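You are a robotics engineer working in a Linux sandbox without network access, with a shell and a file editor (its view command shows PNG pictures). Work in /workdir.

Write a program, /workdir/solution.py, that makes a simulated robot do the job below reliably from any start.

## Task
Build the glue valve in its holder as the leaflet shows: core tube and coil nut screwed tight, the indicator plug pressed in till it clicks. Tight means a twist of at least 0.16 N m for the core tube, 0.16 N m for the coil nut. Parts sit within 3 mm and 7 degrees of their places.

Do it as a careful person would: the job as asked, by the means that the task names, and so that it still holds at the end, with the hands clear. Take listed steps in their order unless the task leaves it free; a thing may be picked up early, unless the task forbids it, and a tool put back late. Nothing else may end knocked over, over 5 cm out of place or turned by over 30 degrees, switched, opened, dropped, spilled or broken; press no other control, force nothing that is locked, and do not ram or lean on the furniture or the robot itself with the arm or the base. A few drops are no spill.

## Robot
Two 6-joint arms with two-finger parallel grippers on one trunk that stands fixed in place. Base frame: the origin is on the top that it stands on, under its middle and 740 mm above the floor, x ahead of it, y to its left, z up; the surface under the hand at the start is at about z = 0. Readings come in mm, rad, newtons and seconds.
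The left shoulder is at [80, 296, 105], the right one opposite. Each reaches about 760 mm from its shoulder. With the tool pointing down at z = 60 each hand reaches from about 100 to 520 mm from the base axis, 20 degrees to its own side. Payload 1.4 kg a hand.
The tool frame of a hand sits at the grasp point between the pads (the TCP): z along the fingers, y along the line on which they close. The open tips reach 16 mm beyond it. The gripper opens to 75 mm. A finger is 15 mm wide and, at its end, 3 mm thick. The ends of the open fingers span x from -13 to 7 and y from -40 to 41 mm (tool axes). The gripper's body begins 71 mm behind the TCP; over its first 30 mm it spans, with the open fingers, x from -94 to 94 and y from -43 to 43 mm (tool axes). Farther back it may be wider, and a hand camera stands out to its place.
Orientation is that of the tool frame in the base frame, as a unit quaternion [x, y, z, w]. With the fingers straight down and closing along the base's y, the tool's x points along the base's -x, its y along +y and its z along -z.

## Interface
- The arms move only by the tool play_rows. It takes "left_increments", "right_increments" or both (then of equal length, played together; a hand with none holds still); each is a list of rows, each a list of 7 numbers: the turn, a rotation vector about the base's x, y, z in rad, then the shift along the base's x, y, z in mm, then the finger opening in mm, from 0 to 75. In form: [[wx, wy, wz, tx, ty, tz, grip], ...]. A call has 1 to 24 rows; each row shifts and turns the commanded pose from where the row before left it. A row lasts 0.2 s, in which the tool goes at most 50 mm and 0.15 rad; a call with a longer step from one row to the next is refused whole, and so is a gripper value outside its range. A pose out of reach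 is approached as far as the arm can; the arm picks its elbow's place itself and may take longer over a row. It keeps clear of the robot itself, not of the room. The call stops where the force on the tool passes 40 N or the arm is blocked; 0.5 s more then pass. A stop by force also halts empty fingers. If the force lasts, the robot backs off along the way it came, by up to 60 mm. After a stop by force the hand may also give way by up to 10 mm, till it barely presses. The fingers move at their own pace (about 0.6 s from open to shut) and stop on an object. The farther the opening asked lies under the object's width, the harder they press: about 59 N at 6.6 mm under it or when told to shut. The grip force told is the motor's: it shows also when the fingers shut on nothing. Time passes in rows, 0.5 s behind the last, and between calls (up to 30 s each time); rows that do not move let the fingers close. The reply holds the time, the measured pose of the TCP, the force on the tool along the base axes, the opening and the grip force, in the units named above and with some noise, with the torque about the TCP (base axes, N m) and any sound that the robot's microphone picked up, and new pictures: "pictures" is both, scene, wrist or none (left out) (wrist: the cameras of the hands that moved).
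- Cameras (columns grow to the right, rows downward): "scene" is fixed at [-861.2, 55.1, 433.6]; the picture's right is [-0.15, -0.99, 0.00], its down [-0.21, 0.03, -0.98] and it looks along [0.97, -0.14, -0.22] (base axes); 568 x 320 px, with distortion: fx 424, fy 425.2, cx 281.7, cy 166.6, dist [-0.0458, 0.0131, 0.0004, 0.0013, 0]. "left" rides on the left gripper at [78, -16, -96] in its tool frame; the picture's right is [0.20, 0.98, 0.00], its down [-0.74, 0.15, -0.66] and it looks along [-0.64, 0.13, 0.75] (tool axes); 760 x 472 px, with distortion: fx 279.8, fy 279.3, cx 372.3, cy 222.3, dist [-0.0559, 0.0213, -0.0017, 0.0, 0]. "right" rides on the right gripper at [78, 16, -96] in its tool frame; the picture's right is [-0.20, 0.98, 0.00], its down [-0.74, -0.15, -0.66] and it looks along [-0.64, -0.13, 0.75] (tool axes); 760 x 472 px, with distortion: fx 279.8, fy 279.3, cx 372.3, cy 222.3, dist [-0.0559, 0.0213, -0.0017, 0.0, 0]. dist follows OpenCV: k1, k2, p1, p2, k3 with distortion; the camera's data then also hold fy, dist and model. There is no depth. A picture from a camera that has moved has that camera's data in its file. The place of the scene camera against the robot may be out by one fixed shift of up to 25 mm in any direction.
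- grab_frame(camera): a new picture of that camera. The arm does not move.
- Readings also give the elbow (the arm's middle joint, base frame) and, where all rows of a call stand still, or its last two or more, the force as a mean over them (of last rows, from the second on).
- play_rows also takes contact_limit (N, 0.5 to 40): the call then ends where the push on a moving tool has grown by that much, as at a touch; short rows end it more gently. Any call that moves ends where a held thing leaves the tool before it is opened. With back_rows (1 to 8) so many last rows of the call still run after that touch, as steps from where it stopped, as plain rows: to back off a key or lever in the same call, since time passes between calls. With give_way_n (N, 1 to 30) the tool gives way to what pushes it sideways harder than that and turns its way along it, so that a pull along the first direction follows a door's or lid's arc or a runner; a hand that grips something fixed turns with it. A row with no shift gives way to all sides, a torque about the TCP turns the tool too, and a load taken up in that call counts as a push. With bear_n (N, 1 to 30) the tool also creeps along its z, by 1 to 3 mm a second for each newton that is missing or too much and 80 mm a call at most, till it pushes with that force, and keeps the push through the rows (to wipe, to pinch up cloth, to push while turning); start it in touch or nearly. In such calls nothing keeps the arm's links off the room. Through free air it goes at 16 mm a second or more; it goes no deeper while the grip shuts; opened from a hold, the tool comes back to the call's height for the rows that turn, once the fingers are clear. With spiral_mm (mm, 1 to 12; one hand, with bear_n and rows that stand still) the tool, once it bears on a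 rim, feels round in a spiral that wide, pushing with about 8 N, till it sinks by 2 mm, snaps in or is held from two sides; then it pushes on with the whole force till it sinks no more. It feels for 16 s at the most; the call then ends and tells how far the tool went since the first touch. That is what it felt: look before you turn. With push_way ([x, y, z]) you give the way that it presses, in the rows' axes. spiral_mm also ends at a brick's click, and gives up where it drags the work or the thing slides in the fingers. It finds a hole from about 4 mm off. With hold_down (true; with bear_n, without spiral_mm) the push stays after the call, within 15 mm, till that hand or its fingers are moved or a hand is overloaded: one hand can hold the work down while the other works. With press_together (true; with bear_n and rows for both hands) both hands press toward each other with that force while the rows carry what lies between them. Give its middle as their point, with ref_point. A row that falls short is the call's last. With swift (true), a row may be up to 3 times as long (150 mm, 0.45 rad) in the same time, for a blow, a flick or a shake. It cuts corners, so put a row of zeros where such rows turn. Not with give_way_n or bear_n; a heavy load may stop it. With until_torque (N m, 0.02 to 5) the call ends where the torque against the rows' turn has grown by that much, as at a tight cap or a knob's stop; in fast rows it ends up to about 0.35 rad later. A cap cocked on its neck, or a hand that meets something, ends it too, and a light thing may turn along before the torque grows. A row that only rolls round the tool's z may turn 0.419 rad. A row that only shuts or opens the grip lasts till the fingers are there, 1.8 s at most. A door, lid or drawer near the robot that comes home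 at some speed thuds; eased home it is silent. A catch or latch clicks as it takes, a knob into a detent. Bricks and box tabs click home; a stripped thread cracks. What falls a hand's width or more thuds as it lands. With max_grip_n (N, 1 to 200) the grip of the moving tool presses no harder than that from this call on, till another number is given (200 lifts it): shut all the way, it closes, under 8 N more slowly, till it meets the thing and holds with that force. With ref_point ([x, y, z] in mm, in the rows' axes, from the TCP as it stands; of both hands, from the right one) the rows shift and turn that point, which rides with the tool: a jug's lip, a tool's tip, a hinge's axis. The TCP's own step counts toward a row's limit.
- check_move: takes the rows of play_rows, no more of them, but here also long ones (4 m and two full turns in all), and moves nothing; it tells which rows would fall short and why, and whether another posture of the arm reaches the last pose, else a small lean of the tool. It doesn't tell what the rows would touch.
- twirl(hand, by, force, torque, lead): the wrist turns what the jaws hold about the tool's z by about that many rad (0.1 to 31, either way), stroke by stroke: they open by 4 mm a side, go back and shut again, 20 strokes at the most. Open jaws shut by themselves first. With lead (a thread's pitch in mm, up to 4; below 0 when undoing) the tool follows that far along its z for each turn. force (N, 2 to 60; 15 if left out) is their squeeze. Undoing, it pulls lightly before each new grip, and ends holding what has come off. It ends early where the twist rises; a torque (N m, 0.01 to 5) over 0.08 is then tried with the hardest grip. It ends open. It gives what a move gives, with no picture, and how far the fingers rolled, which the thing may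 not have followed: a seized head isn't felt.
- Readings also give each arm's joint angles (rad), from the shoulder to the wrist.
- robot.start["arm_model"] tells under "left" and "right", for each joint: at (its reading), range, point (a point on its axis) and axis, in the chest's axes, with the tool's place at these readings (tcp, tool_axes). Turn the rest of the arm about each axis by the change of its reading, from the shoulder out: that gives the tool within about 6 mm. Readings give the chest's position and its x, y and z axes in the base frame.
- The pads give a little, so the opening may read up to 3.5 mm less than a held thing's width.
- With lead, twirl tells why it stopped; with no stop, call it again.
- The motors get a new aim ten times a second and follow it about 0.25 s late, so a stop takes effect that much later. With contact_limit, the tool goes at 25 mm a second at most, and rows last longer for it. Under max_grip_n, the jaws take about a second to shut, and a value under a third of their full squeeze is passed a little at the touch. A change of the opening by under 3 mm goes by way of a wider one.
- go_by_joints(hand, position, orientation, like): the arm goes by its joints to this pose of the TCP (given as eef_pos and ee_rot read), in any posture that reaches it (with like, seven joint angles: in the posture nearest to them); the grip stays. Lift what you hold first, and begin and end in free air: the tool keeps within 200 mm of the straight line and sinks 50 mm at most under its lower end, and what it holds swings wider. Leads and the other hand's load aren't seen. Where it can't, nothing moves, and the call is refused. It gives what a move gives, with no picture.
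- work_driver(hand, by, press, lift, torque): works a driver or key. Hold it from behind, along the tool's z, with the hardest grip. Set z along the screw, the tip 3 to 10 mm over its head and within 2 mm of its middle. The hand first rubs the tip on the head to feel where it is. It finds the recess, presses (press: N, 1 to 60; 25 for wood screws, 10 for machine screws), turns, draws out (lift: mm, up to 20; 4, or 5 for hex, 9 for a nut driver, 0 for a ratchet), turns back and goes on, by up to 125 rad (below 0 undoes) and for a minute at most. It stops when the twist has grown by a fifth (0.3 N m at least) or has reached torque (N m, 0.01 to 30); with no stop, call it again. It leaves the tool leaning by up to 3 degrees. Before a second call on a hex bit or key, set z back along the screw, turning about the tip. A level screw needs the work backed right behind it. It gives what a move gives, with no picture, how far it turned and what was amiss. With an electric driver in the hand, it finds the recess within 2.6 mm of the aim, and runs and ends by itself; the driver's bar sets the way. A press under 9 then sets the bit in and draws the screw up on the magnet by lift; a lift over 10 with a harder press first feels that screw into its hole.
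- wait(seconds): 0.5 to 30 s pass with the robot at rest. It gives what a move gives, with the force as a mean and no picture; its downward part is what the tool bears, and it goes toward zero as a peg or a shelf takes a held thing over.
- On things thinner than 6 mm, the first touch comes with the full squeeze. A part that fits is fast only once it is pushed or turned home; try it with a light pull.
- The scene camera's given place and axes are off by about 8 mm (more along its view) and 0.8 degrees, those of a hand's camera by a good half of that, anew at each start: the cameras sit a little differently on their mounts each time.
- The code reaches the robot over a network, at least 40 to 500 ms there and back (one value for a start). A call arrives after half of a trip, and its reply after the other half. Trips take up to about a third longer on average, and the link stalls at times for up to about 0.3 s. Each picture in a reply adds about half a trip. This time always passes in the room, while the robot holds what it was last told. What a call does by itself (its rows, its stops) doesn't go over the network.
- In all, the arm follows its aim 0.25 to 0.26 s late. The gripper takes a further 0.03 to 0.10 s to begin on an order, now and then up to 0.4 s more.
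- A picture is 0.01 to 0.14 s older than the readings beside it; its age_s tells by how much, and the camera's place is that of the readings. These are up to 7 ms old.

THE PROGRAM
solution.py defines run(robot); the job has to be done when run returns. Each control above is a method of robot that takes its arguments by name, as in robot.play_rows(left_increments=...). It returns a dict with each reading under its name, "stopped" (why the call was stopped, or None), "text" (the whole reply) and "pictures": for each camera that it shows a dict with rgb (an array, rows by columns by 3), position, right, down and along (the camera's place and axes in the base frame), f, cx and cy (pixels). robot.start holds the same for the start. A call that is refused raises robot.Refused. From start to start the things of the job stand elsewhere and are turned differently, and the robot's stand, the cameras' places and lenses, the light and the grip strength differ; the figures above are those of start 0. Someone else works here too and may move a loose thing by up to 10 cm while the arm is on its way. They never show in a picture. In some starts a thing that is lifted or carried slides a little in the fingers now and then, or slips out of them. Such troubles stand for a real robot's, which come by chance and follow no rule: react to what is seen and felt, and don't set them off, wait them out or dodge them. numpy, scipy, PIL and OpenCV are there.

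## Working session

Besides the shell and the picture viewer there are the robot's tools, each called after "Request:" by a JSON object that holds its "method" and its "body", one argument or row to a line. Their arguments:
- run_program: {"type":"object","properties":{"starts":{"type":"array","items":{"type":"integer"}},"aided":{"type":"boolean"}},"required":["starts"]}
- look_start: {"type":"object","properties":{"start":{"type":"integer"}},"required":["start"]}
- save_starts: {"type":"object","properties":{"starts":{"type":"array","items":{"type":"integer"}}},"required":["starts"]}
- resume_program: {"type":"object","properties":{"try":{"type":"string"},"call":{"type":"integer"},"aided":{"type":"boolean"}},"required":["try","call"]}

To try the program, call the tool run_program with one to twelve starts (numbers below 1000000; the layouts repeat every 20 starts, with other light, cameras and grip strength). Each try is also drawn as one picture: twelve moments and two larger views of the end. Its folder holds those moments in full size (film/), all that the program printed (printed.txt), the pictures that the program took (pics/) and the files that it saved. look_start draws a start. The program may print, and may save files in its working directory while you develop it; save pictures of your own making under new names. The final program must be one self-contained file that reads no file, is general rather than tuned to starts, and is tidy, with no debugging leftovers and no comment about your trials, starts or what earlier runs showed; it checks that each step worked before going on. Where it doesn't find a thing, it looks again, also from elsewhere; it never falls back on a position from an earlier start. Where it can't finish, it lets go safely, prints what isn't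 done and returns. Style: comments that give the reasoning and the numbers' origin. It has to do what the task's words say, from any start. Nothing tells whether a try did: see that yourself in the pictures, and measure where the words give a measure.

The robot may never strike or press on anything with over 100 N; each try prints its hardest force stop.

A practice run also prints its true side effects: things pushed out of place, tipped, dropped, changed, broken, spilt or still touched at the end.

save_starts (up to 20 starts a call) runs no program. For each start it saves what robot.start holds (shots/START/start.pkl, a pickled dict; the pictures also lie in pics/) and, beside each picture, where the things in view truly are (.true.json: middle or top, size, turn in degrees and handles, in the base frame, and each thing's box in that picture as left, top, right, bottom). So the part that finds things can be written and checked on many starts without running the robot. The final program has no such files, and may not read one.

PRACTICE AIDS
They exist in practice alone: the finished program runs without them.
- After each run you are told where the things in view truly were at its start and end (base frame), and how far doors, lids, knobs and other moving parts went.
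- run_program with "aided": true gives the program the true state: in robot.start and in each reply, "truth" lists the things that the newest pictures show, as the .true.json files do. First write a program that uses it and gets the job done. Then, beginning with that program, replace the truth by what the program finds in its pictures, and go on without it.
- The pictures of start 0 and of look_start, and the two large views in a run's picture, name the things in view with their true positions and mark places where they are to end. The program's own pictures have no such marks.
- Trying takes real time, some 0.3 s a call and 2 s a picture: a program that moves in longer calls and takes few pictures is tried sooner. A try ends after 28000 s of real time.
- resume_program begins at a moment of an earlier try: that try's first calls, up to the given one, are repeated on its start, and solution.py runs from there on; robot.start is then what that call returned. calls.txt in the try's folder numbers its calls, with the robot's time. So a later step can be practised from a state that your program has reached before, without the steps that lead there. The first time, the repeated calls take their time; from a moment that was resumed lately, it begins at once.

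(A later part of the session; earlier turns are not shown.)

```bash
cd /workdir; cat src/b_solids.py src/c_models.py src/d_view.py; cat dev/log.py dev/common.py dev/e2.py dev/e3.py
```

```text
# ---------------------------------------------------------------- solids
# A model is a list of solids. Each solid tells the edges that an eye sees of it,
# where rays hit it, and how far points are from it.

class Lathe:
    """A turned solid: (radius, height) points, up the outside and then inward."""

    def __init__(self, paint, profile, T=np.eye(4), mute=()):
        self.paint, self.profile, self.T, self.back = paint, np.array(profile, float), T, inv(T)
        self.rings = [p for i, p in enumerate(self.profile) if p[0] > .5 and i not in mute]
        (r0, z0), (r1, z1) = self.profile[:-1].T, self.profile[1:].T
        self.bands = np.array([r0, z0, r1, z1])
        self.walls = self.bands[:, z1 > z0] if (z1 > z0).any() else self.bands
        r, z = r0.max(), self.profile[:, 1]
        self.corners = apply(T, list(itertools.product((-r, r), (-r, r), (z.min(), z.max()))))

    def edges(self, eye, gap):
        eye = apply(self.back, eye)
        points, ways = [np.zeros((0, 3))], [np.zeros((0, 3))]
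        for r, z in self.rings:
            a = np.linspace(0, 2 * np.pi, max(8, int(2 * np.pi * r / gap)), endpoint=False)
            points.append(np.c_[r * np.cos(a), r * np.sin(a), z + 0 * a])
            ways.append(np.c_[-np.sin(a), np.cos(a), 0 * a])
        for r0, z0, r1, z1 in self.walls.T:
            if z1 - z0 < .9:
                continue
            # A cone's outline lies where its tangent plane passes through the eye.
            c = (r0 + (r1 - r0) * (eye[2] - z0) / (z1 - z0)) / max(norm(eye[:2]), 1e-6)
            for a in np.arctan2(eye[1], eye[0]) + np.arccos(c) * np.array([1, -1]) if abs(c) < 1 else ():
                out = np.array([np.cos(a), np.sin(a), 0])
                add_line(points, ways, r0 * out + z0 * Z, r1 * out + z1 * Z, gap)
        return apply(self.T, np.vstack(points)), np.vstack(ways) @ self.T[:3, :3].T

    def hit(self, eye, rays):
        e, d = apply(self.back, eye), rays @ self.T[:3, :3]
        r0, z0, r1, z1 = self.bands[:, :, None]
        rise = np.where(z1 == z0, 1e-3, z1 - z0)
        slope = (r1 - r0) / rise
        u, w = r0 + slope * (e[2] - z0), slope * d[:, 2]
        a, b, c = d[:, 0] ** 2 + d[:, 1] ** 2 - w * w, d[:, :2] @ e[:2] - u * w, e[:2] @ e[:2] - u * u
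        with np.errstate(all='ignore'):
            t = (np.sqrt(b * b - a * c) * [[[1]], [[-1]]] - b) / a
            share = (e[2] + t * d[:, 2] - z0) / rise
            return np.where((share >= 0) & (share <= 1) & (t > 0), t, np.inf).min((0, 1))

    def distance(self, points):
        p = apply(self.back, points)
        r0, z0, r1, z1 = self.walls[:, :, None]
        aside, along = norm(p[:, :2]) - np.maximum(r0, r1), np.maximum(z0 - p[:, 2], p[:, 2] - z1)
        outside = np.hypot(np.maximum(aside, 0), np.maximum(along, 0))
        return (outside + np.minimum(np.maximum(aside, along), 0)).min(0)


class Hull:
    """A convex solid. `lines` is 'all', 'outline' or None: the edges that show."""

    def __init__(self, paint, corners, lines='all'):
        self.paint, self.corners, self.lines = paint, np.array(corners, float), lines
        hull = ConvexHull(self.corners)
        self.faces = hull.equations
        self.creases = sorted(
            (*sorted(np.delete(corner_ids, k)), f, g)
            for f, (corner_ids, beside) in enumerate(zip(hull.simplices, hull.neighbors))
            for k, g in enumerate(beside) if g > f and self.faces[f, :3] @ self.faces[g, :3] < .9999)

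    def edges(self, eye, gap):
        points, ways = [np.zeros((0, 3))], [np.zeros((0, 3))]
        front = self.faces @ np.r_[eye, 1] > 0
        for i, j, f, g in self.creases if self.lines else ():
            if front[f] != front[g] or front[f] and self.lines == 'all':
                add_line(points, ways, self.corners[i], self.corners[j], gap)
        return np.vstack(points), np.vstack(ways)

    def hit(self, eye, rays):
        rate = rays @ self.faces[:, :3].T
        t = -(self.faces @ np.r_[eye, 1]) / np.where(rate == 0, 1e-12, rate)
        enter, leave = np.where(rate < 0, t, -np.inf).max(1), np.where(rate >= 0, t, np.inf).min(1)
        return np.where((enter < leave) & (enter > 0), enter, np.inf)

    def distance(self, points):
        return (points @ self.faces[:, :3].T + self.faces[:, 3]).max(1)


def add_line(points, ways, a, b, gap):
    n = int(norm(b - a) / gap + .5)
    points.append(a + np.outer((np.arange(n) + .5) / max(n, 1), b - a))
    ways.append(np.tile(unit(b - a), (n, 1)))


def box(paint, x, y, z, lines='all'):
    return Hull(paint, list(itertools.product(x, y, z)), lines)


def corners_of(model):
    return np.vstack([solid.corners for solid in model])


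def cast(placed, eye, rays):
    """How far each ray gets among (model, pose) pairs, and the paint that it meets (0: none)."""
    reach, paint = np.full(len(rays), np.inf), np.zeros(len(rays), np.uint8)
    for model, T in placed:
        e, d = apply(inv(T), eye), rays @ T[:3, :3]
        corners = corners_of(model)
        middle = (corners.min(0) + corners.max(0)) / 2 - e
        near = np.flatnonzero(middle @ middle - (d @ middle) ** 2 < norm(corners - e - middle).max() ** 2)
        for solid in model if len(near) else ():
            far = solid.hit(e, d[near])
            first = far < reach[near]
            reach[near[first]], paint[near[first]] = far[first], solid.paint
    return reach, paint


def first_hit(placed, eye, rays):
    return cast(placed, eye, rays)[0]


# ---------------------------------------------------------------- the things' shapes
# Measured in close pictures. A part's origin is the middle of its lower end, z is its axis as
# it sits in the valve, and x points to the red inlet or the socket.

WOOD, BLUE, BRASS, GREY, BLACK, RED, HIDDEN = range(7)      # the paints that are told apart


def holder_model(g=(62, 44, 27, 6.7, 24.5, 35.8, 18.9, 8.9, 52.2, 34.1, 7.1, 1.75, 6)):
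    a, b, c, plate, floor, top, pocket, notch, bolt_x, bolt_y, washer, thick, hole = g
    model = [box(RED, (-a, a), (-b, b), (0, plate)),
             box(GREY, (-c, c), (-c, c), (plate, floor)),
             box(GREY, (-c, -pocket), (-c, c), (floor, top)),
             box(GREY, (-28, 28), (-39, -33.5), (plate, plate + .1), None),       # the lettering
             Lathe(BLACK, [(hole, floor + .1), (0, floor + .1)])]
    for s in (1, -1):
        model += [box(GREY, (-pocket, c), (s * pocket, s * c), (floor, top)),
                  box(GREY, (pocket, c), (s * notch, s * pocket), (floor, top))]
        for x in (bolt_x, -bolt_x):
            T = pose((x, s * bolt_y, plate))
            model += [Lathe(GREY, [(washer, 0), (washer, thick), (0, thick)], T, mute=(0,)),
                      Lathe(GREY, [(4.7, thick), (4.7, thick + 4), (0, thick + 4)], T, mute=(0, 1))]
    return model


PAD = np.array([2.3, 0, 10])        # the middle of a pad's end, in the tool frame


@functools.lru_cache(100)
def hand_model(opening):
    """The fingers, their rail and the motor, in the tool frame."""
    model = [box(BLACK, (-72, -10), (-64, 64), (-84, -60), None),
             box(BLACK, (-78, -8), (-43, 43), (-130, -84), None)]
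    for s in (1, -1):
        tip = [(7.2, 3.2, 16.2), (7.2, -.2, 16.2), (-2.7, -.5, 13.8), (-2.7, 2.6, 13.8)]
        knee = [(7.4, 6.2, -8), (7.4, 0, -8), (-21.6, -.3, -8), (-21.6, 3, -8)]
        root = [(7.4, 26, -58), (7.4, 3.5, -58), (-62, 1.4, -58), (-62, 10, -58)]
        model += [Hull(BLACK, (np.array(ends + knee) + Y * opening / 2) * [1, s, 1], 'outline')
                  for ends in (tip, root)]
    return model


def along_x(height):
    return pose((0, 0, height)) @ turn(Y, 90)


def band(paint, radius, low, high):
    return Lathe(paint, [(radius + .05, low), (radius + .05, high)])


MODELS = {
    'holder': holder_model(),
    'body': [box(BLUE, (-18, 18), (-18, 18), (0, 26)),
             Lathe(GREY, [(9.85, 26), (9.85, 35.7), (6.75, 35.7), (6.75, 26)], mute=(3,)),
             Lathe(BRASS, [(6.2, 18), (6.2, 28.8), (0, 28.8)], along_x(11)),
             Lathe(RED, [(4.5, 28.8), (4.5, 33), (0, 33)], along_x(11))],
    'nozzle': [Lathe(BRASS, [(0, 0), (.85, 0), (3.6, 8.3), (3.6, 20.5), (6.45, 20.8), (6.45, 34), (3.85, 34), (0, 26)],
                     mute=(2, 3))],
    'needle': [Lathe(GREY, [(0, 0), (.6, 0), (1.1, 2), (1.1, 14.3), (6.3, 14.8), (6.3, 40), (2.9, 40), (2.9, 48), (0, 48)],
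                     mute=(2, 3)),
               band(BLACK, 6.3, 30.1, 32.8)],
    'spring': [Lathe(GREY, [(6, 0), (6, 18), (4.4, 18), (4.4, 0)], mute=(0, 3))],
    'tube': [Lathe(GREY, [(0, 0), (15, 0), (15, 13), (14.5, 13.9), (9, 13.9), (9, 48.7), (7.9, 50.2), (4, 50.2),
                             (4, 63.1), (2.9, 65), (0, 65)], mute=(3,))],
    'coil': [Lathe(BLACK, [(0, 0), (17.9, 0), (17.9, 35.8), (9.5, 35.8), (9.5, 0)], mute=(4,)),
             band(BRASS, 17.9, 27.6, 33.1), band(WOOD, 17.9, 2, 8.6),
             box(BLACK, (14, 44.8), (-10.9, 10.9), (6.3, 26)),
             box(BLACK, (24.8, 40.8), (-5.5, 5.5), (25, 26.05))],
    'nut': [Lathe(BRASS, [(0, 0), (10, 0), (10, 5.3), (13.1, 5.6), (13.1, 15), (12.3, 16), (4.6, 16), (4.6, 0)],
                  mute=(1, 2, 7))],
    'plug': [box(GREY, (-10.8, 10.8), (-8.9, 8.9), (9, 32.8)),
             Lathe(BRASS, [(3.2, 32.8), (3.2, 35), (0, 35)], mute=(1,)),
             box(BLACK, (-7.5, 7.5), (-5, 5), (0, 9))],
    'rack': [box(BLACK, (-90, 90), (-26, 26), (0, 30))],
    'leaflet': [Hull(HIDDEN, [(x, y, z) for x in (-216, 216) for y, z in ((-98, 0), (40, 275), (96, 0))]),
                box(HIDDEN, (-2000, 2000), (110, 300), (0, 2000))],         # the wall behind it
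}
MOUNTS = [Lathe(HIDDEN, [(58, 0), (58, 110), (34, 130), (34, 900)]),        # the mast and the arms' feet
          *(box(HIDDEN, (22, 102), (y - w, y + w), (0, z)) for y in (-300, 300) for w, z in ((97, 8), (42, 70)))], np.eye(4)
PARTS = ('body', 'nozzle', 'needle', 'spring', 'tube', 'coil', 'nut', 'plug')     # the leaflet's order
ROUND = ('nozzle', 'needle', 'spring', 'tube', 'nut')
LOOSE = ('rack', 'plug', 'spring', 'body', 'coil', 'nut', 'nozzle', 'tube', 'needle')   # the easily mistaken last


# ---------------------------------------------------------------- pictures

class View:
    """A picture without lens distortion, and the pose T of its camera."""

    def __init__(self, picture, T):
        self.T = T
        self.K = np.array([[picture['f'], 0, picture['cx']],
                           [0, picture.get('fy', picture['f']), picture['cy']], [0, 0, 1]])
        self.size = np.array(picture['rgb'].shape[1::-1])
        maps = cv2.initUndistortRectifyMap(self.K, np.array(picture.get('dist', np.zeros(5)), float), None,
                                           self.K, tuple(map(int, self.size)), cv2.CV_32FC1)
        self.rgb = cv2.remap(picture['rgb'], *maps, cv2.INTER_CUBIC, borderMode=cv2.BORDER_REPLICATE)
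        lab = cv2.cvtColor(self.rgb.astype(np.float32) / 255, cv2.COLOR_RGB2Lab)
        self.lab = cv2.GaussianBlur(lab, (0, 0), .6)
        # Edge directions as doubled angles, so that both sides of a line agree; a step
        # of 3 Lab units a pixel, a little above the grain, counts half.
        gx, gy = (cv2.Sobel(self.lab, cv2.CV_32F, *d) / 8 for d in ((1, 0), (0, 1)))
        xx, xy, yy = (gx * gx).sum(2), (gx * gy).sum(2), (gy * gy).sum(2)
        self.grain = cv2.GaussianBlur(np.dstack([xx - yy, 2 * xy]) / (xx + yy + 9)[..., None], (0, 0), 1)

    @property
    def eye(self):
        return self.T[:3, 3]

    def pixels(self, points):
        c = (points - self.eye) @ self.T[:3, :3]
        return c[..., :2] / np.maximum(c[..., 2:], 1) * self.K.diagonal()[:2] + self.K[:2, 2]

    def rays(self, uv):
        flat = (np.asarray(uv, float) - self.K[:2, 2]) / self.K.diagonal()[:2]
        return unit(np.concatenate([flat, np.ones_like(flat[..., :1])], -1)) @ self.T[:3, :3].T

    def coarse_cast(self, placed):
        """The paints of (model, pose) pairs as a picture, cast for every third pixel."""
        uv = np.mgrid[1:self.size[0] + 2:3, 1:self.size[1] + 2:3].T
        paint = cast(placed, self.eye, self.rays(uv).reshape(-1, 3))[1].reshape(uv.shape[:2])
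        return paint.repeat(3, 0).repeat(3, 1)[:self.size[1], :self.size[0]]

    def at_height(self, uv, z):
        d = self.rays(uv)
        return self.eye + d * (z - self.eye[2]) / np.minimum(d[..., 2:], -1e-3)

    def shows(self, points, hiding=()):
        uv = self.pixels(points)
        ok = ((uv > 3) & (uv < self.size - 4)).all(1)
        sight = points[ok] - self.eye
        ok[ok] = first_hit(hiding, self.eye, unit(sight)) > norm(sight) - .4
        return ok

    def outline(self, model, T, hiding=(), spacing=3.):
        """Visible edge points of a model, their pixels, and the normals of the edges there."""
        gap = spacing * norm(self.eye - T[:3, 3]) / self.K[0, 0]
        points, ways = map(np.vstack, zip(*(solid.edges(apply(inv(T), self.eye), gap) for solid in model)))
        points, ways = apply(T, points), ways @ T[:3, :3].T
        ok = self.shows(points, [(model, T), *hiding])
        uv = self.pixels(points[ok])
        along = unit(self.pixels(points[ok] + .1 * ways[ok]) - uv)
        return points[ok], uv, along[:, ::-1] * [-1, 1]

    def nearest_edges(self, uv, normals, reach):
        """Offset (pixels) and weight (0 to 1) of the best edge along each normal."""
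        steps = np.arange(-reach - 1, reach + 1.01, .5)
        at = uv[:, None] + steps[:, None] * normals[:, None]
        along = normals[:, None, ::-1] * [1, -1]
        colour = sum(sample(self.lab, at + k * along) for k in (-1, 0, 1)) / 3
        slope = norm(colour[:, 2:] - colour[:, :-2])
        before, here, after = slope[:, :-2], slope[:, 1:-1], slope[:, 2:]
        peak = (here >= before) & (here > after)
        offset = steps[2:-2] + .25 * (before - after) / np.minimum(before - 2 * here + after, -1e-6)
        merit = np.where(peak, here / (here + 4) * np.exp(-.5 * (offset / (.6 * reach)) ** 2), 0)
        best = np.arange(len(uv)), merit.argmax(1)
        return offset[best] * peak[best], peak[best] * here[best] ** 2 / (here[best] ** 2 + 9)

    def sensitivity(self, points, normals, origin):
        """Pixels along the normals for each change of a pose at `origin`."""
        c = (points - self.eye) @ self.T[:3, :3]
        m = normals * self.K.diagonal()[:2]
        g = np.c_[m, -(m * c[:, :2]).sum(1) / c[:, 2]] / c[:, 2:] @ self.T[:3, :3].T
        return np.c_[g, np.cross(points - origin, g)]

    def slide(self, model, T, cov, hiding):
        """Shift a model, as far as `cov` (3 x 3) allows, till it lies on edges."""
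        points, uv, n = self.outline(model, T, hiding, 4.)
        if len(uv) < 8:
            return T
        middle = points.mean(0)
        A = self.sensitivity(np.array([middle, middle]), np.eye(2), middle)[:, :3]
        S = A @ cov @ A.T + .3 * np.eye(2)
        shifts = np.mgrid[-45:46, -45:46].reshape(2, -1).T
        doubt = (shifts @ inv(S) * shifts).sum(1)
        shifts, doubt = shifts[doubt < 11], doubt[doubt < 11]
        grain = sample(self.grain, uv + shifts[:, None])
        score = (grain[..., 0] * (n[:, 0] ** 2 - n[:, 1] ** 2) + grain[..., 1] * 2 * n.prod(1)).mean(1) - doubt / 200
        return pose(cov @ A.T @ inv(S) @ shifts[score.argmax()]) @ T


def sample(image, uv):
    uv = uv.astype(np.float32)
    return cv2.remap(image, uv[..., 0], uv[..., 1], cv2.INTER_LINEAR, borderMode=cv2.BORDER_REPLICATE)


def label_at(labels, uv):
    uv = uv.clip(-9, 9999).astype(np.float32)
    return cv2.remap(labels, uv[..., 0], uv[..., 1], cv2.INTER_NEAREST, borderValue=HIDDEN)


class Fit:
    """A model laid on the edges of a picture, near a pose that is known to `cov`.

    quality is the share of its edges that were found. info and pull are the picture's own
    part of the normal equations for the change from the expected pose.
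    """

    def __init__(self, view, model, expected, cov, hiding):
        middle = carry(expected[:3, :3] @ corners_of(model).mean(0))[:3]
        self.T = view.slide(model, expected, middle @ cov @ middle.T, hiding)
        self.quality, self.count, self.surprise = 0, 0, 0
        prior = inv(cov + spread(.01, .01))
        for reach in (7, 5) * int(cov[5, 5] > (6 * DEG) ** 2) + (5, 3.5, 2.5, 1.5, 1.5):      # pixels
            points, uv, normals = view.outline(model, self.T, hiding)
            if len(uv) < 8:
                self.quality = 0
                return
            offset, weight = view.nearest_edges(uv, normals, reach)
            A = view.sensitivity(points, normals, self.T[:3, 3])
            so_far, step = change_to(self.T, expected), np.zeros(6)
            for _ in range(5):
                miss = offset - A @ step
                weighted = A.T * weight / (1 + (miss / (.35 * reach)) ** 2) ** 2
                self.info = weighted @ A
                step = np.linalg.solve(self.info + prior, weighted @ offset - prior @ so_far)
            self.T = nudge(self.T, step)
        change = change_to(self.T, expected)
        self.pull = (self.info + prior) @ change
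        self.surprise = np.sqrt(change @ prior @ change)
        self.quality, self.count = np.mean(weight * np.exp(-.5 * (miss / .6) ** 2)), len(uv)
import pickle, time, os, traceback, sys
np.set_printoptions(suppress=True,precision=2,linewidth=170); cv2.setNumThreads(1)
_tr=open('trace.txt','w',buffering=1); _print=print
def trace(*a): _print(*a,file=_tr)
def print(*a): _print('@%d'%(len(RB[0].log)-1+RB[0].base),*a); trace('***',*a)
RB=[None]
class Logged:
    def __init__(s,robot): RB[0]=s; s._r=robot; s.start=robot.start; s.Refused=robot.Refused; s.log=[dict(call='start',args={},rep=robot.start,h=None,tag=None)]; s.t0=time.time(); s.c0=time.process_time(); s.truth={}; s.base=0
    def __getattr__(s,k):
        def f(**a):
            assert len(s.log)<LIMIT[0],'call limit'; rep=getattr(s._r,k)(**a); lite=dict(rep)
            lite['pictures']={h:{**p,'rgb':cv2.imencode('.jpg',p['rgb'],[1,97,cv2.IMWRITE_JPEG_SAMPLING_FACTOR,0x111111])[1]} for h,p in rep.get('pictures',{}).items()}
            s.log.append(dict(call=k,args=a,rep=lite,h=a.get('camera'),tag=TAG[0]))
            for t in rep.get('truth') or []: s.truth[SHORT.get(t['name'],t['name'])]=t
            if rep['stopped'] or 'short' in rep['text'] or 'hear' in rep['text']: print('!',k,rep['stopped'],[l[:160] for l in rep['text'].split('\n') if 'short' in l or 'hear' in l])
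            return rep
        return f
    def save(s): pickle.dump(s.log,open('log.pkl','wb')); print('real',round(time.time()-s.t0),'cpu',round(time.process_time()-s.c0),'sim',s.log[-1]['rep']['time_s'])
TAG=['']; LIMIT=[2500]
SHORT={'valve body':'body','brass nozzle':'nozzle','armature needle':'needle','return spring':'spring','core tube':'tube','round coil':'coil','coil nut':'nut','indicator plug':'plug','valve parts block':'rack'}
MMD=np.array([1,1,1,DEG,DEG,DEG])
import sys
def truth_pose(t):
    n=SHORT.get(t['name'],t['name']); c=np.array(t['centre']); R=turn(Z,t['yaw']+180*(n=='coil')); off={'body':7.3,'coil':13.5}.get(n,0)
    if t['tilt']>45: return pose(c)@R@turn(X,90)@pose((0,0,-t['size'][2]/2))
    return pose(c)@R@pose((-off,0,-t['size'][2]/2))
def draw(view,things,hiding=(),pad=14,size=400,text=None,gamma=.75,centre=None,mm=45):
    U=[view.outline(m,T,[t for j,t in enumerate(things) if j!=i]+list(hiding),3.5)[1] for i,(m,T) in enumerate(things)]
    c=view.pixels(centre).clip(-500,1500); r=int(mm*280/norm(centre-view.eye)); k=size/(2*r); lo=c.astype(int)-r
    M=np.array([[k,0,(.5-lo[0])*k-.5],[0,k,(.5-lo[1])*k-.5]])
    im=cv2.warpAffine(np.ascontiguousarray(view.rgb[:,:,::-1]),M,(size,size),flags=cv2.INTER_CUBIC); im=(255*(im/255.)**gamma).astype(np.uint8)
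    for uu,c in zip(U,[(0,255,0),(255,0,255),(0,255,255),(255,255,0),(0,0,255)]*4):
        for p in (uu-lo+.5)*k-.5:
            if 0<=min(p) and max(p)<size: cv2.circle(im,(int(round(p[0]*4)),int(round(p[1]*4))),3,c,-1,cv2.LINE_AA,2)
    im=cv2.rotate(im,cv2.ROTATE_180)
    if text: cv2.putText(im,str(text),(3,15),0,.5,(0,0,0),3); cv2.putText(im,str(text),(3,15),0,.5,(255,255,255),1)
    return im
def now(g): return len(g.robot.log)-1+g.robot.base
def show(g,shot,name,text=''):
    W=g.world; n=now(g); os.makedirs('o',exist_ok=True)
    if name not in W.carrier:
        trace(n,text,'(no %s)'%name)
        if name in W.lost: cv2.imwrite(f'o/{n:04d}.jpg',draw(shot,W.placed(),W.hiding(shot)[:2],centre=W.lost[name][:3,3],text=f'{n} {shot.arm.name[0]} lost {name} {text}'))
        return
    c=apply(W.at(name),corners_of(MODELS[name]).mean(0))
    cv2.imwrite(f'o/{n:04d}.jpg',draw(shot,W.placed(),W.hiding(shot)[:2],centre=c,text=f'{n} {shot.arm.name[0]} {name} {text}'))
    T,G=W.frame(name); st=STEPS.get(name); t=g.robot.truth.get(name); fresh=any(SHORT.get(x['name'])==name for x in g.reply.get('truth') or []); rel=''; mate=None
    if st:
        p=apply(T,st.nose*Z); M,GM=W.frame(st.mate); m=apply(M,st.mouth); d=(p-m)@W.at('holder')[:3,:3]
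        if norm(d[:2])<40: mate=st.mate; rel=f'xy {d[:2]} depth {-d[2]:.1f} sd {np.sqrt(W.belief.cov((carry(p-T[:3,3])@G-carry(p-M[:3,3])@GM)[:3]).diagonal())}'
    trace(n,shot.arm.name[0],text,name,' '.join(f'{k[:3]}={v.quality:.2f}/{v.surprise:.1f}' for k,v in shot.seen.items() if k in(name,'holder',mate)),'|',rel,f'z {T[2,3]:.1f} tilt {angle_between(T[:3,2],Z):.1f}',*(('| true',[int(x) for x in t['centre']],'foot',int(t['foot_top_z'][0]),'tilt',t['tilt'],'yaw',int(t['yaw'])) if fresh else ()))
    g.robot.log[-1]['world']=(dict(W.belief.value),{k:v and v.name for k,v in W.carrier.items()},shot.T,shot.own_hand[1],text,name)
_look=Rig.look
def look(g,arm,*a,**k):
    shot=_look(g,arm,*a,**k); f=sys._getframe(1)
    while f.f_code.co_name in('look','<lambda>','<listcomp>','<genexpr>'): f=f.f_back
    show(g,shot,TAG[0] or 'holder',f.f_code.co_name); return shot
Rig.look=look
def checkpoint(g,tag):
    n=now(g); W=g.world
    if not os.path.exists('shots.pkl'): pickle.dump([(x.arm.name,x.stance,dict(rgb=x.rgb,f=x.K[0,0],fy=x.K[1,1],cx=x.K[0,2],cy=x.K[1,2])) for x in W.shots],open('shots.pkl','wb'))
    pickle.dump((n,W.belief.value,W.belief.P,{k:v and v.name for k,v in W.carrier.items()},{h:{k:v for k,v in a.__dict__.items() if k not in('belief','links')} for h,a in W.arms.items()},{k:v for k,v in W.__dict__.items() if k not in('belief','arms','carrier','shots')}),open(f'ck_{tag}.pkl','wb'))
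    trace('CHECKPOINT',tag,n)
def restore(R,path):
    d=os.path.dirname(path); n,value,P,car,arms,rest=pickle.load(open(path,'rb')); st=R.start; R.start=pickle.load(open(d+'/first.pkl','rb'))
    if hasattr(R,'log'): pickle.dump(R.start,open('first.pkl','wb'))
    g=Job(R); R.start=st; R.base=n; W=g.world; g.reply=st
    W.belief.value.update(value); W.belief.P=P; W.carrier={k:v and W.arms[v] for k,v in car.items()}; W.__dict__.update(rest)
    for h,(q,play),p in pickle.load(open(d+'/shots.pkl','rb')): a=W.arms[h]; a.q,a.play,a.opening=q,play,75; W.shots.append(Shot(p,a))
    for h,x in arms.items(): W.arms[h].__dict__.update(x)
    return g
_assemble=Job.assemble
def assemble(g,name):
    TAG[0]=name; checkpoint(g,name); _assemble(g,name); t=g.robot.truth.get(name)
    print('ok',name,*((t['foot_top_z'][0],t['tilt']) if t else ()))
Job.assemble=assemble
_plan=Planner.plan
def plan(p,*a):
    m=_plan(p,*a); G=m.grasp.tool; T=p.world.at(p.name)
    (trace if m.spot is None else print)('plan',p.name,round(m.cost,1),m.arm.name,'lean',np.copysign(angle_between(G[:3,2],-Z),-G[2,0]).round(),'at',T[:3,3].round(),None if m.spot is None else m.spot[:3,3].round()); return m
Planner.plan=plan
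_best=Finder.best
def best(f):
    b=_best(f); t=RB[0].truth.get(f.name); trace('find',f.name,len(f.shots),b and (round(b.merit,2),b.views,apply(b.T,f.middle).round(),b.T[2,2].round(1)),t and (t['centre'],t['tilt'])); return b
Finder.best=best
_lookout=Hands.lookout
def lookout(g,points,*a):
    sh=_lookout(g,points,*a); trace('lookout',points.mean(0).round(),sh and (sh.arm.name,sh.eye.round())); return sh
Hands.lookout=lookout
_pulse=Rig.pulse
def pulse(g,arm,wanted):
    q,aim,kick=arm.q.copy(),arm.aim.copy(),arm.kick.copy(); _pulse(g,arm,wanted); g.robot.log[-1]['pulse']=(arm.name,q,aim,kick,wanted,arm.q.copy(),arm.aim.copy())
Rig.pulse=pulse
_play=Rig.play
def play(g,arm,aims,**k):
    q,aim=arm.q.copy(),arm.aim.copy(); r=_play(g,arm,aims,**k); g.robot.log[-1]['play']=(arm.name,q,aim,np.array(aims),arm.q.copy(),g.held_by(arm),sys._getframe(1).f_code.co_name); return r
Rig.play=play
_run=run
def run(robot):
    R=Logged(robot); pickle.dump(R.start,open('first.pkl','wb'))
    try: _run(R)
    except Exception: print(traceback.format_exc()[-900:])
    R.save()
def run(robot):
    R=Logged(robot); path,last=open('/workdir/dev/resume.txt').read().split()
    try:
        g=restore(R,path)
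        for name in PARTS[PARTS.index(path.split('ck_')[1][:-4]):PARTS.index(last)+1]: g.assemble(name)
    except Exception: print(traceback.format_exc()[-900:])
    R.save()
```

```bash
cd /workdir; grep -v "^find\|^lookout" runs/029_start2/trace.txt | sed -n 1,70p | cut -c1-200
```

```text
CHECKPOINT body 44
plan body 4.0 left lean -7.0 at [288. 241.  -0.] None
48 l expect body hol=0.57/2.4 bod=0.61/0.9 |  z -0.0 tilt 0.0 | true [281, 232, 18] foot 0 tilt 0 yaw -117
51 l expect body hol=0.56/2.1 bod=0.64/0.9 |  z -0.0 tilt 0.0 | true [281, 232, 18] foot 0 tilt 0 yaw -117
56 l expect body hol=0.55/1.5 bod=0.60/1.1 |  z -0.0 tilt 0.0 | true [281, 232, 18] foot 0 tilt 0 yaw -117
58 l take body hol=0.55/1.0 bod=0.57/1.2 |  z -0.0 tilt 0.4 | true [282, 232, 18] foot 0 tilt 0 yaw -117
60 l expect body hol=0.55/0.8 bod=0.56/1.0 |  z 29.6 tilt 0.3 | true [282, 232, 48] foot 30 tilt 0 yaw -117
63 l expect body hol=0.66/2.7 bod=0.53/0.6 | xy [2.1  2.42] depth -7.9 sd [0.24 0.36 0.61] z 43.7 tilt 0.5 | true [378, 121, 62] foot 44 tilt 1 yaw -89
74 l hover body hol=0.67/1.2 bod=0.53/0.6 | xy [-0.05  0.52] depth -3.0 sd [0.21 0.34 0.57] z 38.9 tilt 0.6 | true [376, 123, 57] foot 39 tilt 0 yaw -90
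76 l insert body hol=0.66/2.2 bod=0.44/1.1 | xy [-0.27  0.49] depth -1.0 sd [0.19 0.32 0.52] z 36.8 tilt 0.8 | true [376, 123, 55] foot 37 tilt 0 yaw -90
85 l hover body hol=0.67/0.8 bod=0.55/0.5 | xy [0.51 0.36] depth -3.3 sd [0.19 0.32 0.52] z 39.1 tilt 0.5 | true [376, 123, 57] foot 39 tilt 0 yaw -89
87 l insert body hol=0.66/1.2 bod=0.48/0.8 | xy [ 0.16 -0.09] depth -0.8 sd [0.18 0.3  0.49] z 36.7 tilt 0.8 | true [375, 123, 55] foot 37 tilt 0 yaw -89
93 l hover body hol=0.66/1.3 bod=0.53/0.5 | xy [0.91 0.88] depth -2.7 sd [0.18 0.3  0.49] z 38.5 tilt 0.5 | true [376, 122, 56] foot 38 tilt 1 yaw -90
97 l hover body hol=0.66/1.5 bod=0.53/0.3 | xy [0.04 1.58] depth -2.8 sd [0.17 0.29 0.46] z 38.6 tilt 0.3 | true [377, 123, 57] foot 39 tilt 0 yaw -90
99 l insert body hol=0.67/1.2 bod=0.49/0.9 | xy [-0.2   1.43] depth -0.9 sd [0.17 0.28 0.46] z 36.8 tilt 0.7 | true [377, 123, 55] foot 37 tilt 0 yaw -90
114 l hover body hol=0.66/1.1 bod=0.50/0.4 | xy [ 0.65 -0.5 ] depth -2.7 sd [0.17 0.29 0.48] z 38.5 tilt 1.0 | true [375, 122, 57] foot 38 tilt 1 yaw -90
128 l hover body hol=0.66/1.1 bod=0.54/0.5 | xy [ 0.2  -0.24] depth -2.9 sd [0.16 0.28 0.47] z 38.8 tilt 0.8 | true [375, 123, 57] foot 39 tilt 0 yaw -90
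130 l insert body hol=0.66/0.8 bod=0.46/1.3 | xy [-0.15 -0.6 ] depth -0.5 sd [0.15 0.27 0.45] z 36.4 tilt 1.2 | true [375, 123, 55] foot 36 tilt 1 yaw -90
145 l hover body hol=0.66/1.3 bod=0.54/0.6 | xy [-0.34  0.68] depth -2.7 sd [0.16 0.28 0.48] z 38.5 tilt 0.5 | true [376, 123, 57] foot 38 tilt 0 yaw -90
147 l insert body hol=0.67/1.0 bod=0.47/1.4 | xy [-0.53  0.56] depth -1.0 sd [0.15 0.26 0.43] z 36.9 tilt 1.0 | true [376, 123, 55] foot 37 tilt 0 yaw -90
162 l hover body hol=0.67/0.7 bod=0.55/0.3 | xy [1.2  0.36] depth -2.8 sd [0.16 0.27 0.45] z 38.6 tilt 0.7 | true [376, 122, 57] foot 38 tilt 0 yaw -89
164 l insert body hol=0.67/1.0 bod=0.54/0.3 | xy [1.02 0.17] depth -1.0 sd [0.15 0.25 0.43] z 36.8 tilt 1.0 | true [376, 122, 55] foot 37 tilt 1 yaw -89
179 l hover body hol=0.66/0.7 bod=0.48/0.8 | xy [-0.77  1.64] depth -2.6 sd [0.16 0.27 0.46] z 38.5 tilt 0.6 | true [377, 123, 56] foot 38 tilt 0 yaw -89
181 l insert body hol=0.68/1.1 bod=0.51/1.0 | xy [-0.99  1.49] depth -1.1 sd [0.15 0.25 0.42] z 37.0 tilt 1.2 | true [377, 124, 55] foot 37 tilt 1 yaw -89
196 l hover body hol=0.67/0.7 bod=0.53/0.6 | xy [ 1.36 -0.54] depth -3.3 sd [0.15 0.27 0.46] z 39.2 tilt 1.1 | true [375, 122, 57] foot 39 tilt 1 yaw -89
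210 l hover body hol=0.66/0.8 bod=0.52/0.3 | xy [ 1.45 -0.41] depth -2.9 sd [0.15 0.26 0.44] z 38.8 tilt 1.0 | true [375, 121, 57] foot 39 tilt 1 yaw -89
224 l hover body hol=0.66/0.9 bod=0.51/0.4 | xy [ 1.27 -0.44] depth -2.6 sd [0.15 0.26 0.44] z 38.4 tilt 1.1 | true [375, 122, 56] foot 38 tilt 1 yaw -89
226 l insert body hol=0.68/1.5 bod=0.52/0.3 | xy [ 1.08 -0.55] depth -1.1 sd [0.14 0.24 0.4 ] z 36.9 tilt 1.4 | true [375, 122, 55] foot 37 tilt 1 yaw -89
239 l hover body hol=0.67/0.9 bod=0.54/0.3 | xy [1.18 1.54] depth -2.3 sd [0.15 0.26 0.45] z 38.2 tilt 0.4 | true [377, 122, 56] foot 38 tilt 0 yaw -90
241 l insert body hol=0.67/1.0 bod=0.53/0.4 | xy [0.95 1.53] depth -0.8 sd [0.14 0.24 0.41] z 36.6 tilt 0.6 | true [377, 122, 55] foot 37 tilt 0 yaw -90
256 l hover body hol=0.68/0.7 bod=0.49/0.6 | xy [-0.66 -0.52] depth -3.2 sd [0.15 0.25 0.43] z 39.1 tilt 0.7 | true [375, 123, 57] foot 39 tilt 0 yaw -90
258 l insert body hol=0.68/1.5 bod=0.53/0.6 | xy [-1.11 -0.76] depth -0.8 sd [0.14 0.23 0.39] z 36.7 tilt 1.1 | true [375, 124, 55] foot 37 tilt 1 yaw -90
*** body: the body does not go in
261 l recover body hol=0.63/1.1 bod=0.54/0.6 | xy [-0.34  0.39] depth -26.8 sd [0.15 0.23 0.39] z 62.6 tilt 0.9 | true [376, 123, 81] foot 62 tilt 0 yaw -90
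265 l put_down body hol=0.50/2.3 bod=0.53/0.8 |  z 10.5 tilt 0.6 | true [277, 320, 28] foot 9 tilt 1 yaw -15
267 l put_down body hol=0.49/1.7 bod=0.53/0.9 |  z 0.6 tilt 0.4 | true [278, 320, 19] foot 0 tilt 1 yaw -14
271 l put_down body hol=0.53/1.6 bod=0.65/0.4 |  z 0.8 tilt 0.7 | true [278, 320, 18] foot 0 tilt 0 yaw -14
275 lookout (no body)
plan body 6.0 left lean 0.0 at [276. 324.  -0.] None
279 l expect body hol=0.57/1.7 bod=0.62/0.9 |  z -0.0 tilt 0.0 | true [278, 320, 18] foot 0 tilt 0 yaw -14
282 l expect body hol=0.58/1.2 bod=0.59/0.7 |  z -0.0 tilt 0.0 | true [278, 320, 18] foot 0 tilt 0 yaw -14
297 l expect body hol=0.58/1.3 bod=0.51/0.9 |  z -0.0 tilt 0.0 | true [278, 320, 18] foot 0 tilt 0 yaw -14
311 l take body hol=0.60/1.1 bod=0.52/1.3 |  z -0.0 tilt 0.5 | true [278, 321, 18] foot 0 tilt 0 yaw -15
313 l expect body hol=0.57/1.3 bod=0.51/0.8 |  z 30.0 tilt 0.7 | true [279, 321, 48] foot 30 tilt 0 yaw -15
316 l expect body hol=0.57/1.0 bod=0.40/1.2 | xy [ 0.11 -1.96] depth -8.3 sd [0.5  0.77 1.26] z 44.2 tilt 2.8 | true [373, 122, 63] foot 44 tilt 2 yaw -92
319 r witnesses body hol=0.51/1.3 bod=0.36/0.5 | xy [-0.21 -2.31] depth -8.5 sd [0.31 0.41 0.41] z 44.4 tilt 2.8 | true [373, 122, 63] foot 44 tilt 2 yaw -92
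333 l hover body hol=0.57/1.5 bod=0.35/1.0 | xy [-0.61  0.68] depth -1.3 sd [0.26 0.36 0.5 ] z 37.2 tilt 2.5 | true [376, 123, 55] foot 37 tilt 1 yaw -92
334 r hover body hol=0.51/0.5 bod=0.39/0.3 | xy [-0.62  0.7 ] depth -1.4 sd [0.24 0.31 0.34] z 37.2 tilt 2.5 | true [376, 123, 55] foot 37 tilt 1 yaw -92
348 l hover body hol=0.57/1.2 bod=0.41/0.9 | xy [0.5  0.08] depth -3.4 sd [0.23 0.31 0.41] z 39.2 tilt 1.4 | true [375, 122, 58] foot 40 tilt 0 yaw -92
349 r hover body hol=0.51/0.5 bod=0.40/0.5 | xy [0.39 0.03] depth -3.5 sd [0.22 0.28 0.31] z 39.4 tilt 1.4 | true [375, 122, 58] foot 40 tilt 0 yaw -92
363 l hover body hol=0.56/1.0 bod=0.40/0.8 | xy [0.48 0.9 ] depth -3.4 sd [0.21 0.27 0.37] z 39.2 tilt 1.1 | true [376, 122, 58] foot 40 tilt 0 yaw -92
364 r hover body hol=0.51/0.3 bod=0.41/0.6 | xy [0.4  0.84] depth -3.5 sd [0.21 0.26 0.29] z 39.3 tilt 1.1 | true [376, 122, 58] foot 40 tilt 0 yaw -92
366 l insert body hol=0.57/0.9 bod=0.42/1.2 | xy [0.09 0.48] depth -0.7 sd [0.18 0.23 0.3 ] z 36.5 tilt 1.4 | true [375, 122, 55] foot 37 tilt 0 yaw -92
381 l hover body hol=0.56/0.8 bod=0.41/0.8 | xy [0.34 0.67] depth -2.5 sd [0.2  0.26 0.36] z 38.4 tilt 1.0 | true [376, 122, 57] foot 39 tilt 0 yaw -92
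382 r hover body hol=0.50/0.5 bod=0.39/0.6 | xy [0.22 0.68] depth -2.6 sd [0.21 0.25 0.29] z 38.5 tilt 1.0 | true [376, 122, 57] foot 39 tilt 0 yaw -92
396 l hover body hol=0.56/1.0 bod=0.41/0.8 | xy [0.22 0.56] depth -3.3 sd [0.19 0.24 0.32] z 39.1 tilt 0.9 | true [375, 122, 58] foot 39 tilt 1 yaw -91
397 r hover body hol=0.49/0.4 bod=0.40/0.4 | xy [0.21 0.58] depth -3.3 sd [0.2  0.24 0.27] z 39.2 tilt 0.9 | true [375, 122, 58] foot 39 tilt 1 yaw -91
399 l insert body hol=0.57/0.7 bod=0.44/1.2 | xy [0.08 0.25] depth -0.6 sd [0.17 0.21 0.28] z 36.4 tilt 1.2 | true [375, 122, 55] foot 37 tilt 0 yaw -92
409 l hover body hol=0.57/0.8 bod=0.41/0.8 | xy [0.37 1.6 ] depth -2.7 sd [0.19 0.23 0.33] z 38.6 tilt 0.8 | true [376, 122, 57] foot 39 tilt 1 yaw -92
410 r hover body hol=0.50/0.4 bod=0.39/0.4 | xy [0.3  1.53] depth -2.8 sd [0.2  0.23 0.27] z 38.7 tilt 0.8 | true [376, 122, 57] foot 39 tilt 1 yaw -92
412 l insert body hol=0.57/1.6 bod=0.42/1.2 | xy [0.04 1.16] depth -0.5 sd [0.17 0.2  0.28] z 36.3 tilt 0.8 | true [376, 122, 55] foot 37 tilt 1 yaw -92
418 l hover body hol=0.57/0.8 bod=0.43/0.9 | xy [ 0.4 -0.1] depth -3.1 sd [0.18 0.22 0.31] z 39.0 tilt 0.5 | true [375, 122, 58] foot 39 tilt 1 yaw -92
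419 r hover body hol=0.52/0.4 bod=0.39/0.5 | xy [ 0.24 -0.27] depth -3.1 sd [0.21 0.23 0.26] z 38.9 tilt 0.5 | true [375, 122, 57] foot 39 tilt 1 yaw -92
421 l insert body hol=0.57/0.7 bod=0.43/1.5 | xy [ 0.32 -0.17] depth -0.6 sd [0.16 0.19 0.27] z 36.5 tilt 0.6 | true [375, 122, 55] foot 37 tilt 1 yaw -92
436 l hover body hol=0.56/1.0 bod=0.42/0.9 | xy [-0.25  1.24] depth -3.0 sd [0.18 0.22 0.32] z 38.9 tilt 0.9 | true [376, 123, 57] foot 39 tilt 1 yaw -92
437 r hover body hol=0.51/0.6 bod=0.41/0.5 | xy [-0.29  1.23] depth -3.0 sd [0.19 0.22 0.26] z 38.9 tilt 0.9 | true [376, 123, 57] foot 39 tilt 1 yaw -92
440 l hover body hol=0.56/1.2 bod=0.43/1.0 | xy [-0.53  0.56] depth -3.0 sd [0.16 0.19 0.25] z 38.8 tilt 0.9 | true [375, 123, 57] foot 39 tilt 1 yaw -91
441 r hover body hol=0.51/0.5 bod=0.37/0.4 | xy [-0.58  0.5 ] depth -2.9 sd [0.18 0.21 0.24] z 38.8 tilt 0.9 | true [375, 123, 57] foot 39 tilt 1 yaw -91
443 l insert body hol=0.56/0.7 bod=0.41/0.9 | xy [-0.56  0.53] depth -0.5 sd [0.15 0.18 0.26] z 36.4 tilt 0.9 | true [375, 123, 55] foot 37 tilt 1 yaw -91
448 l hover body hol=0.54/1.4 bod=0.42/0.6 | xy [1.19 0.37] depth -3.6 sd [0.16 0.2  0.29] z 39.5 tilt 0.7 | true [375, 122, 58] foot 40 tilt 1 yaw -91
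```

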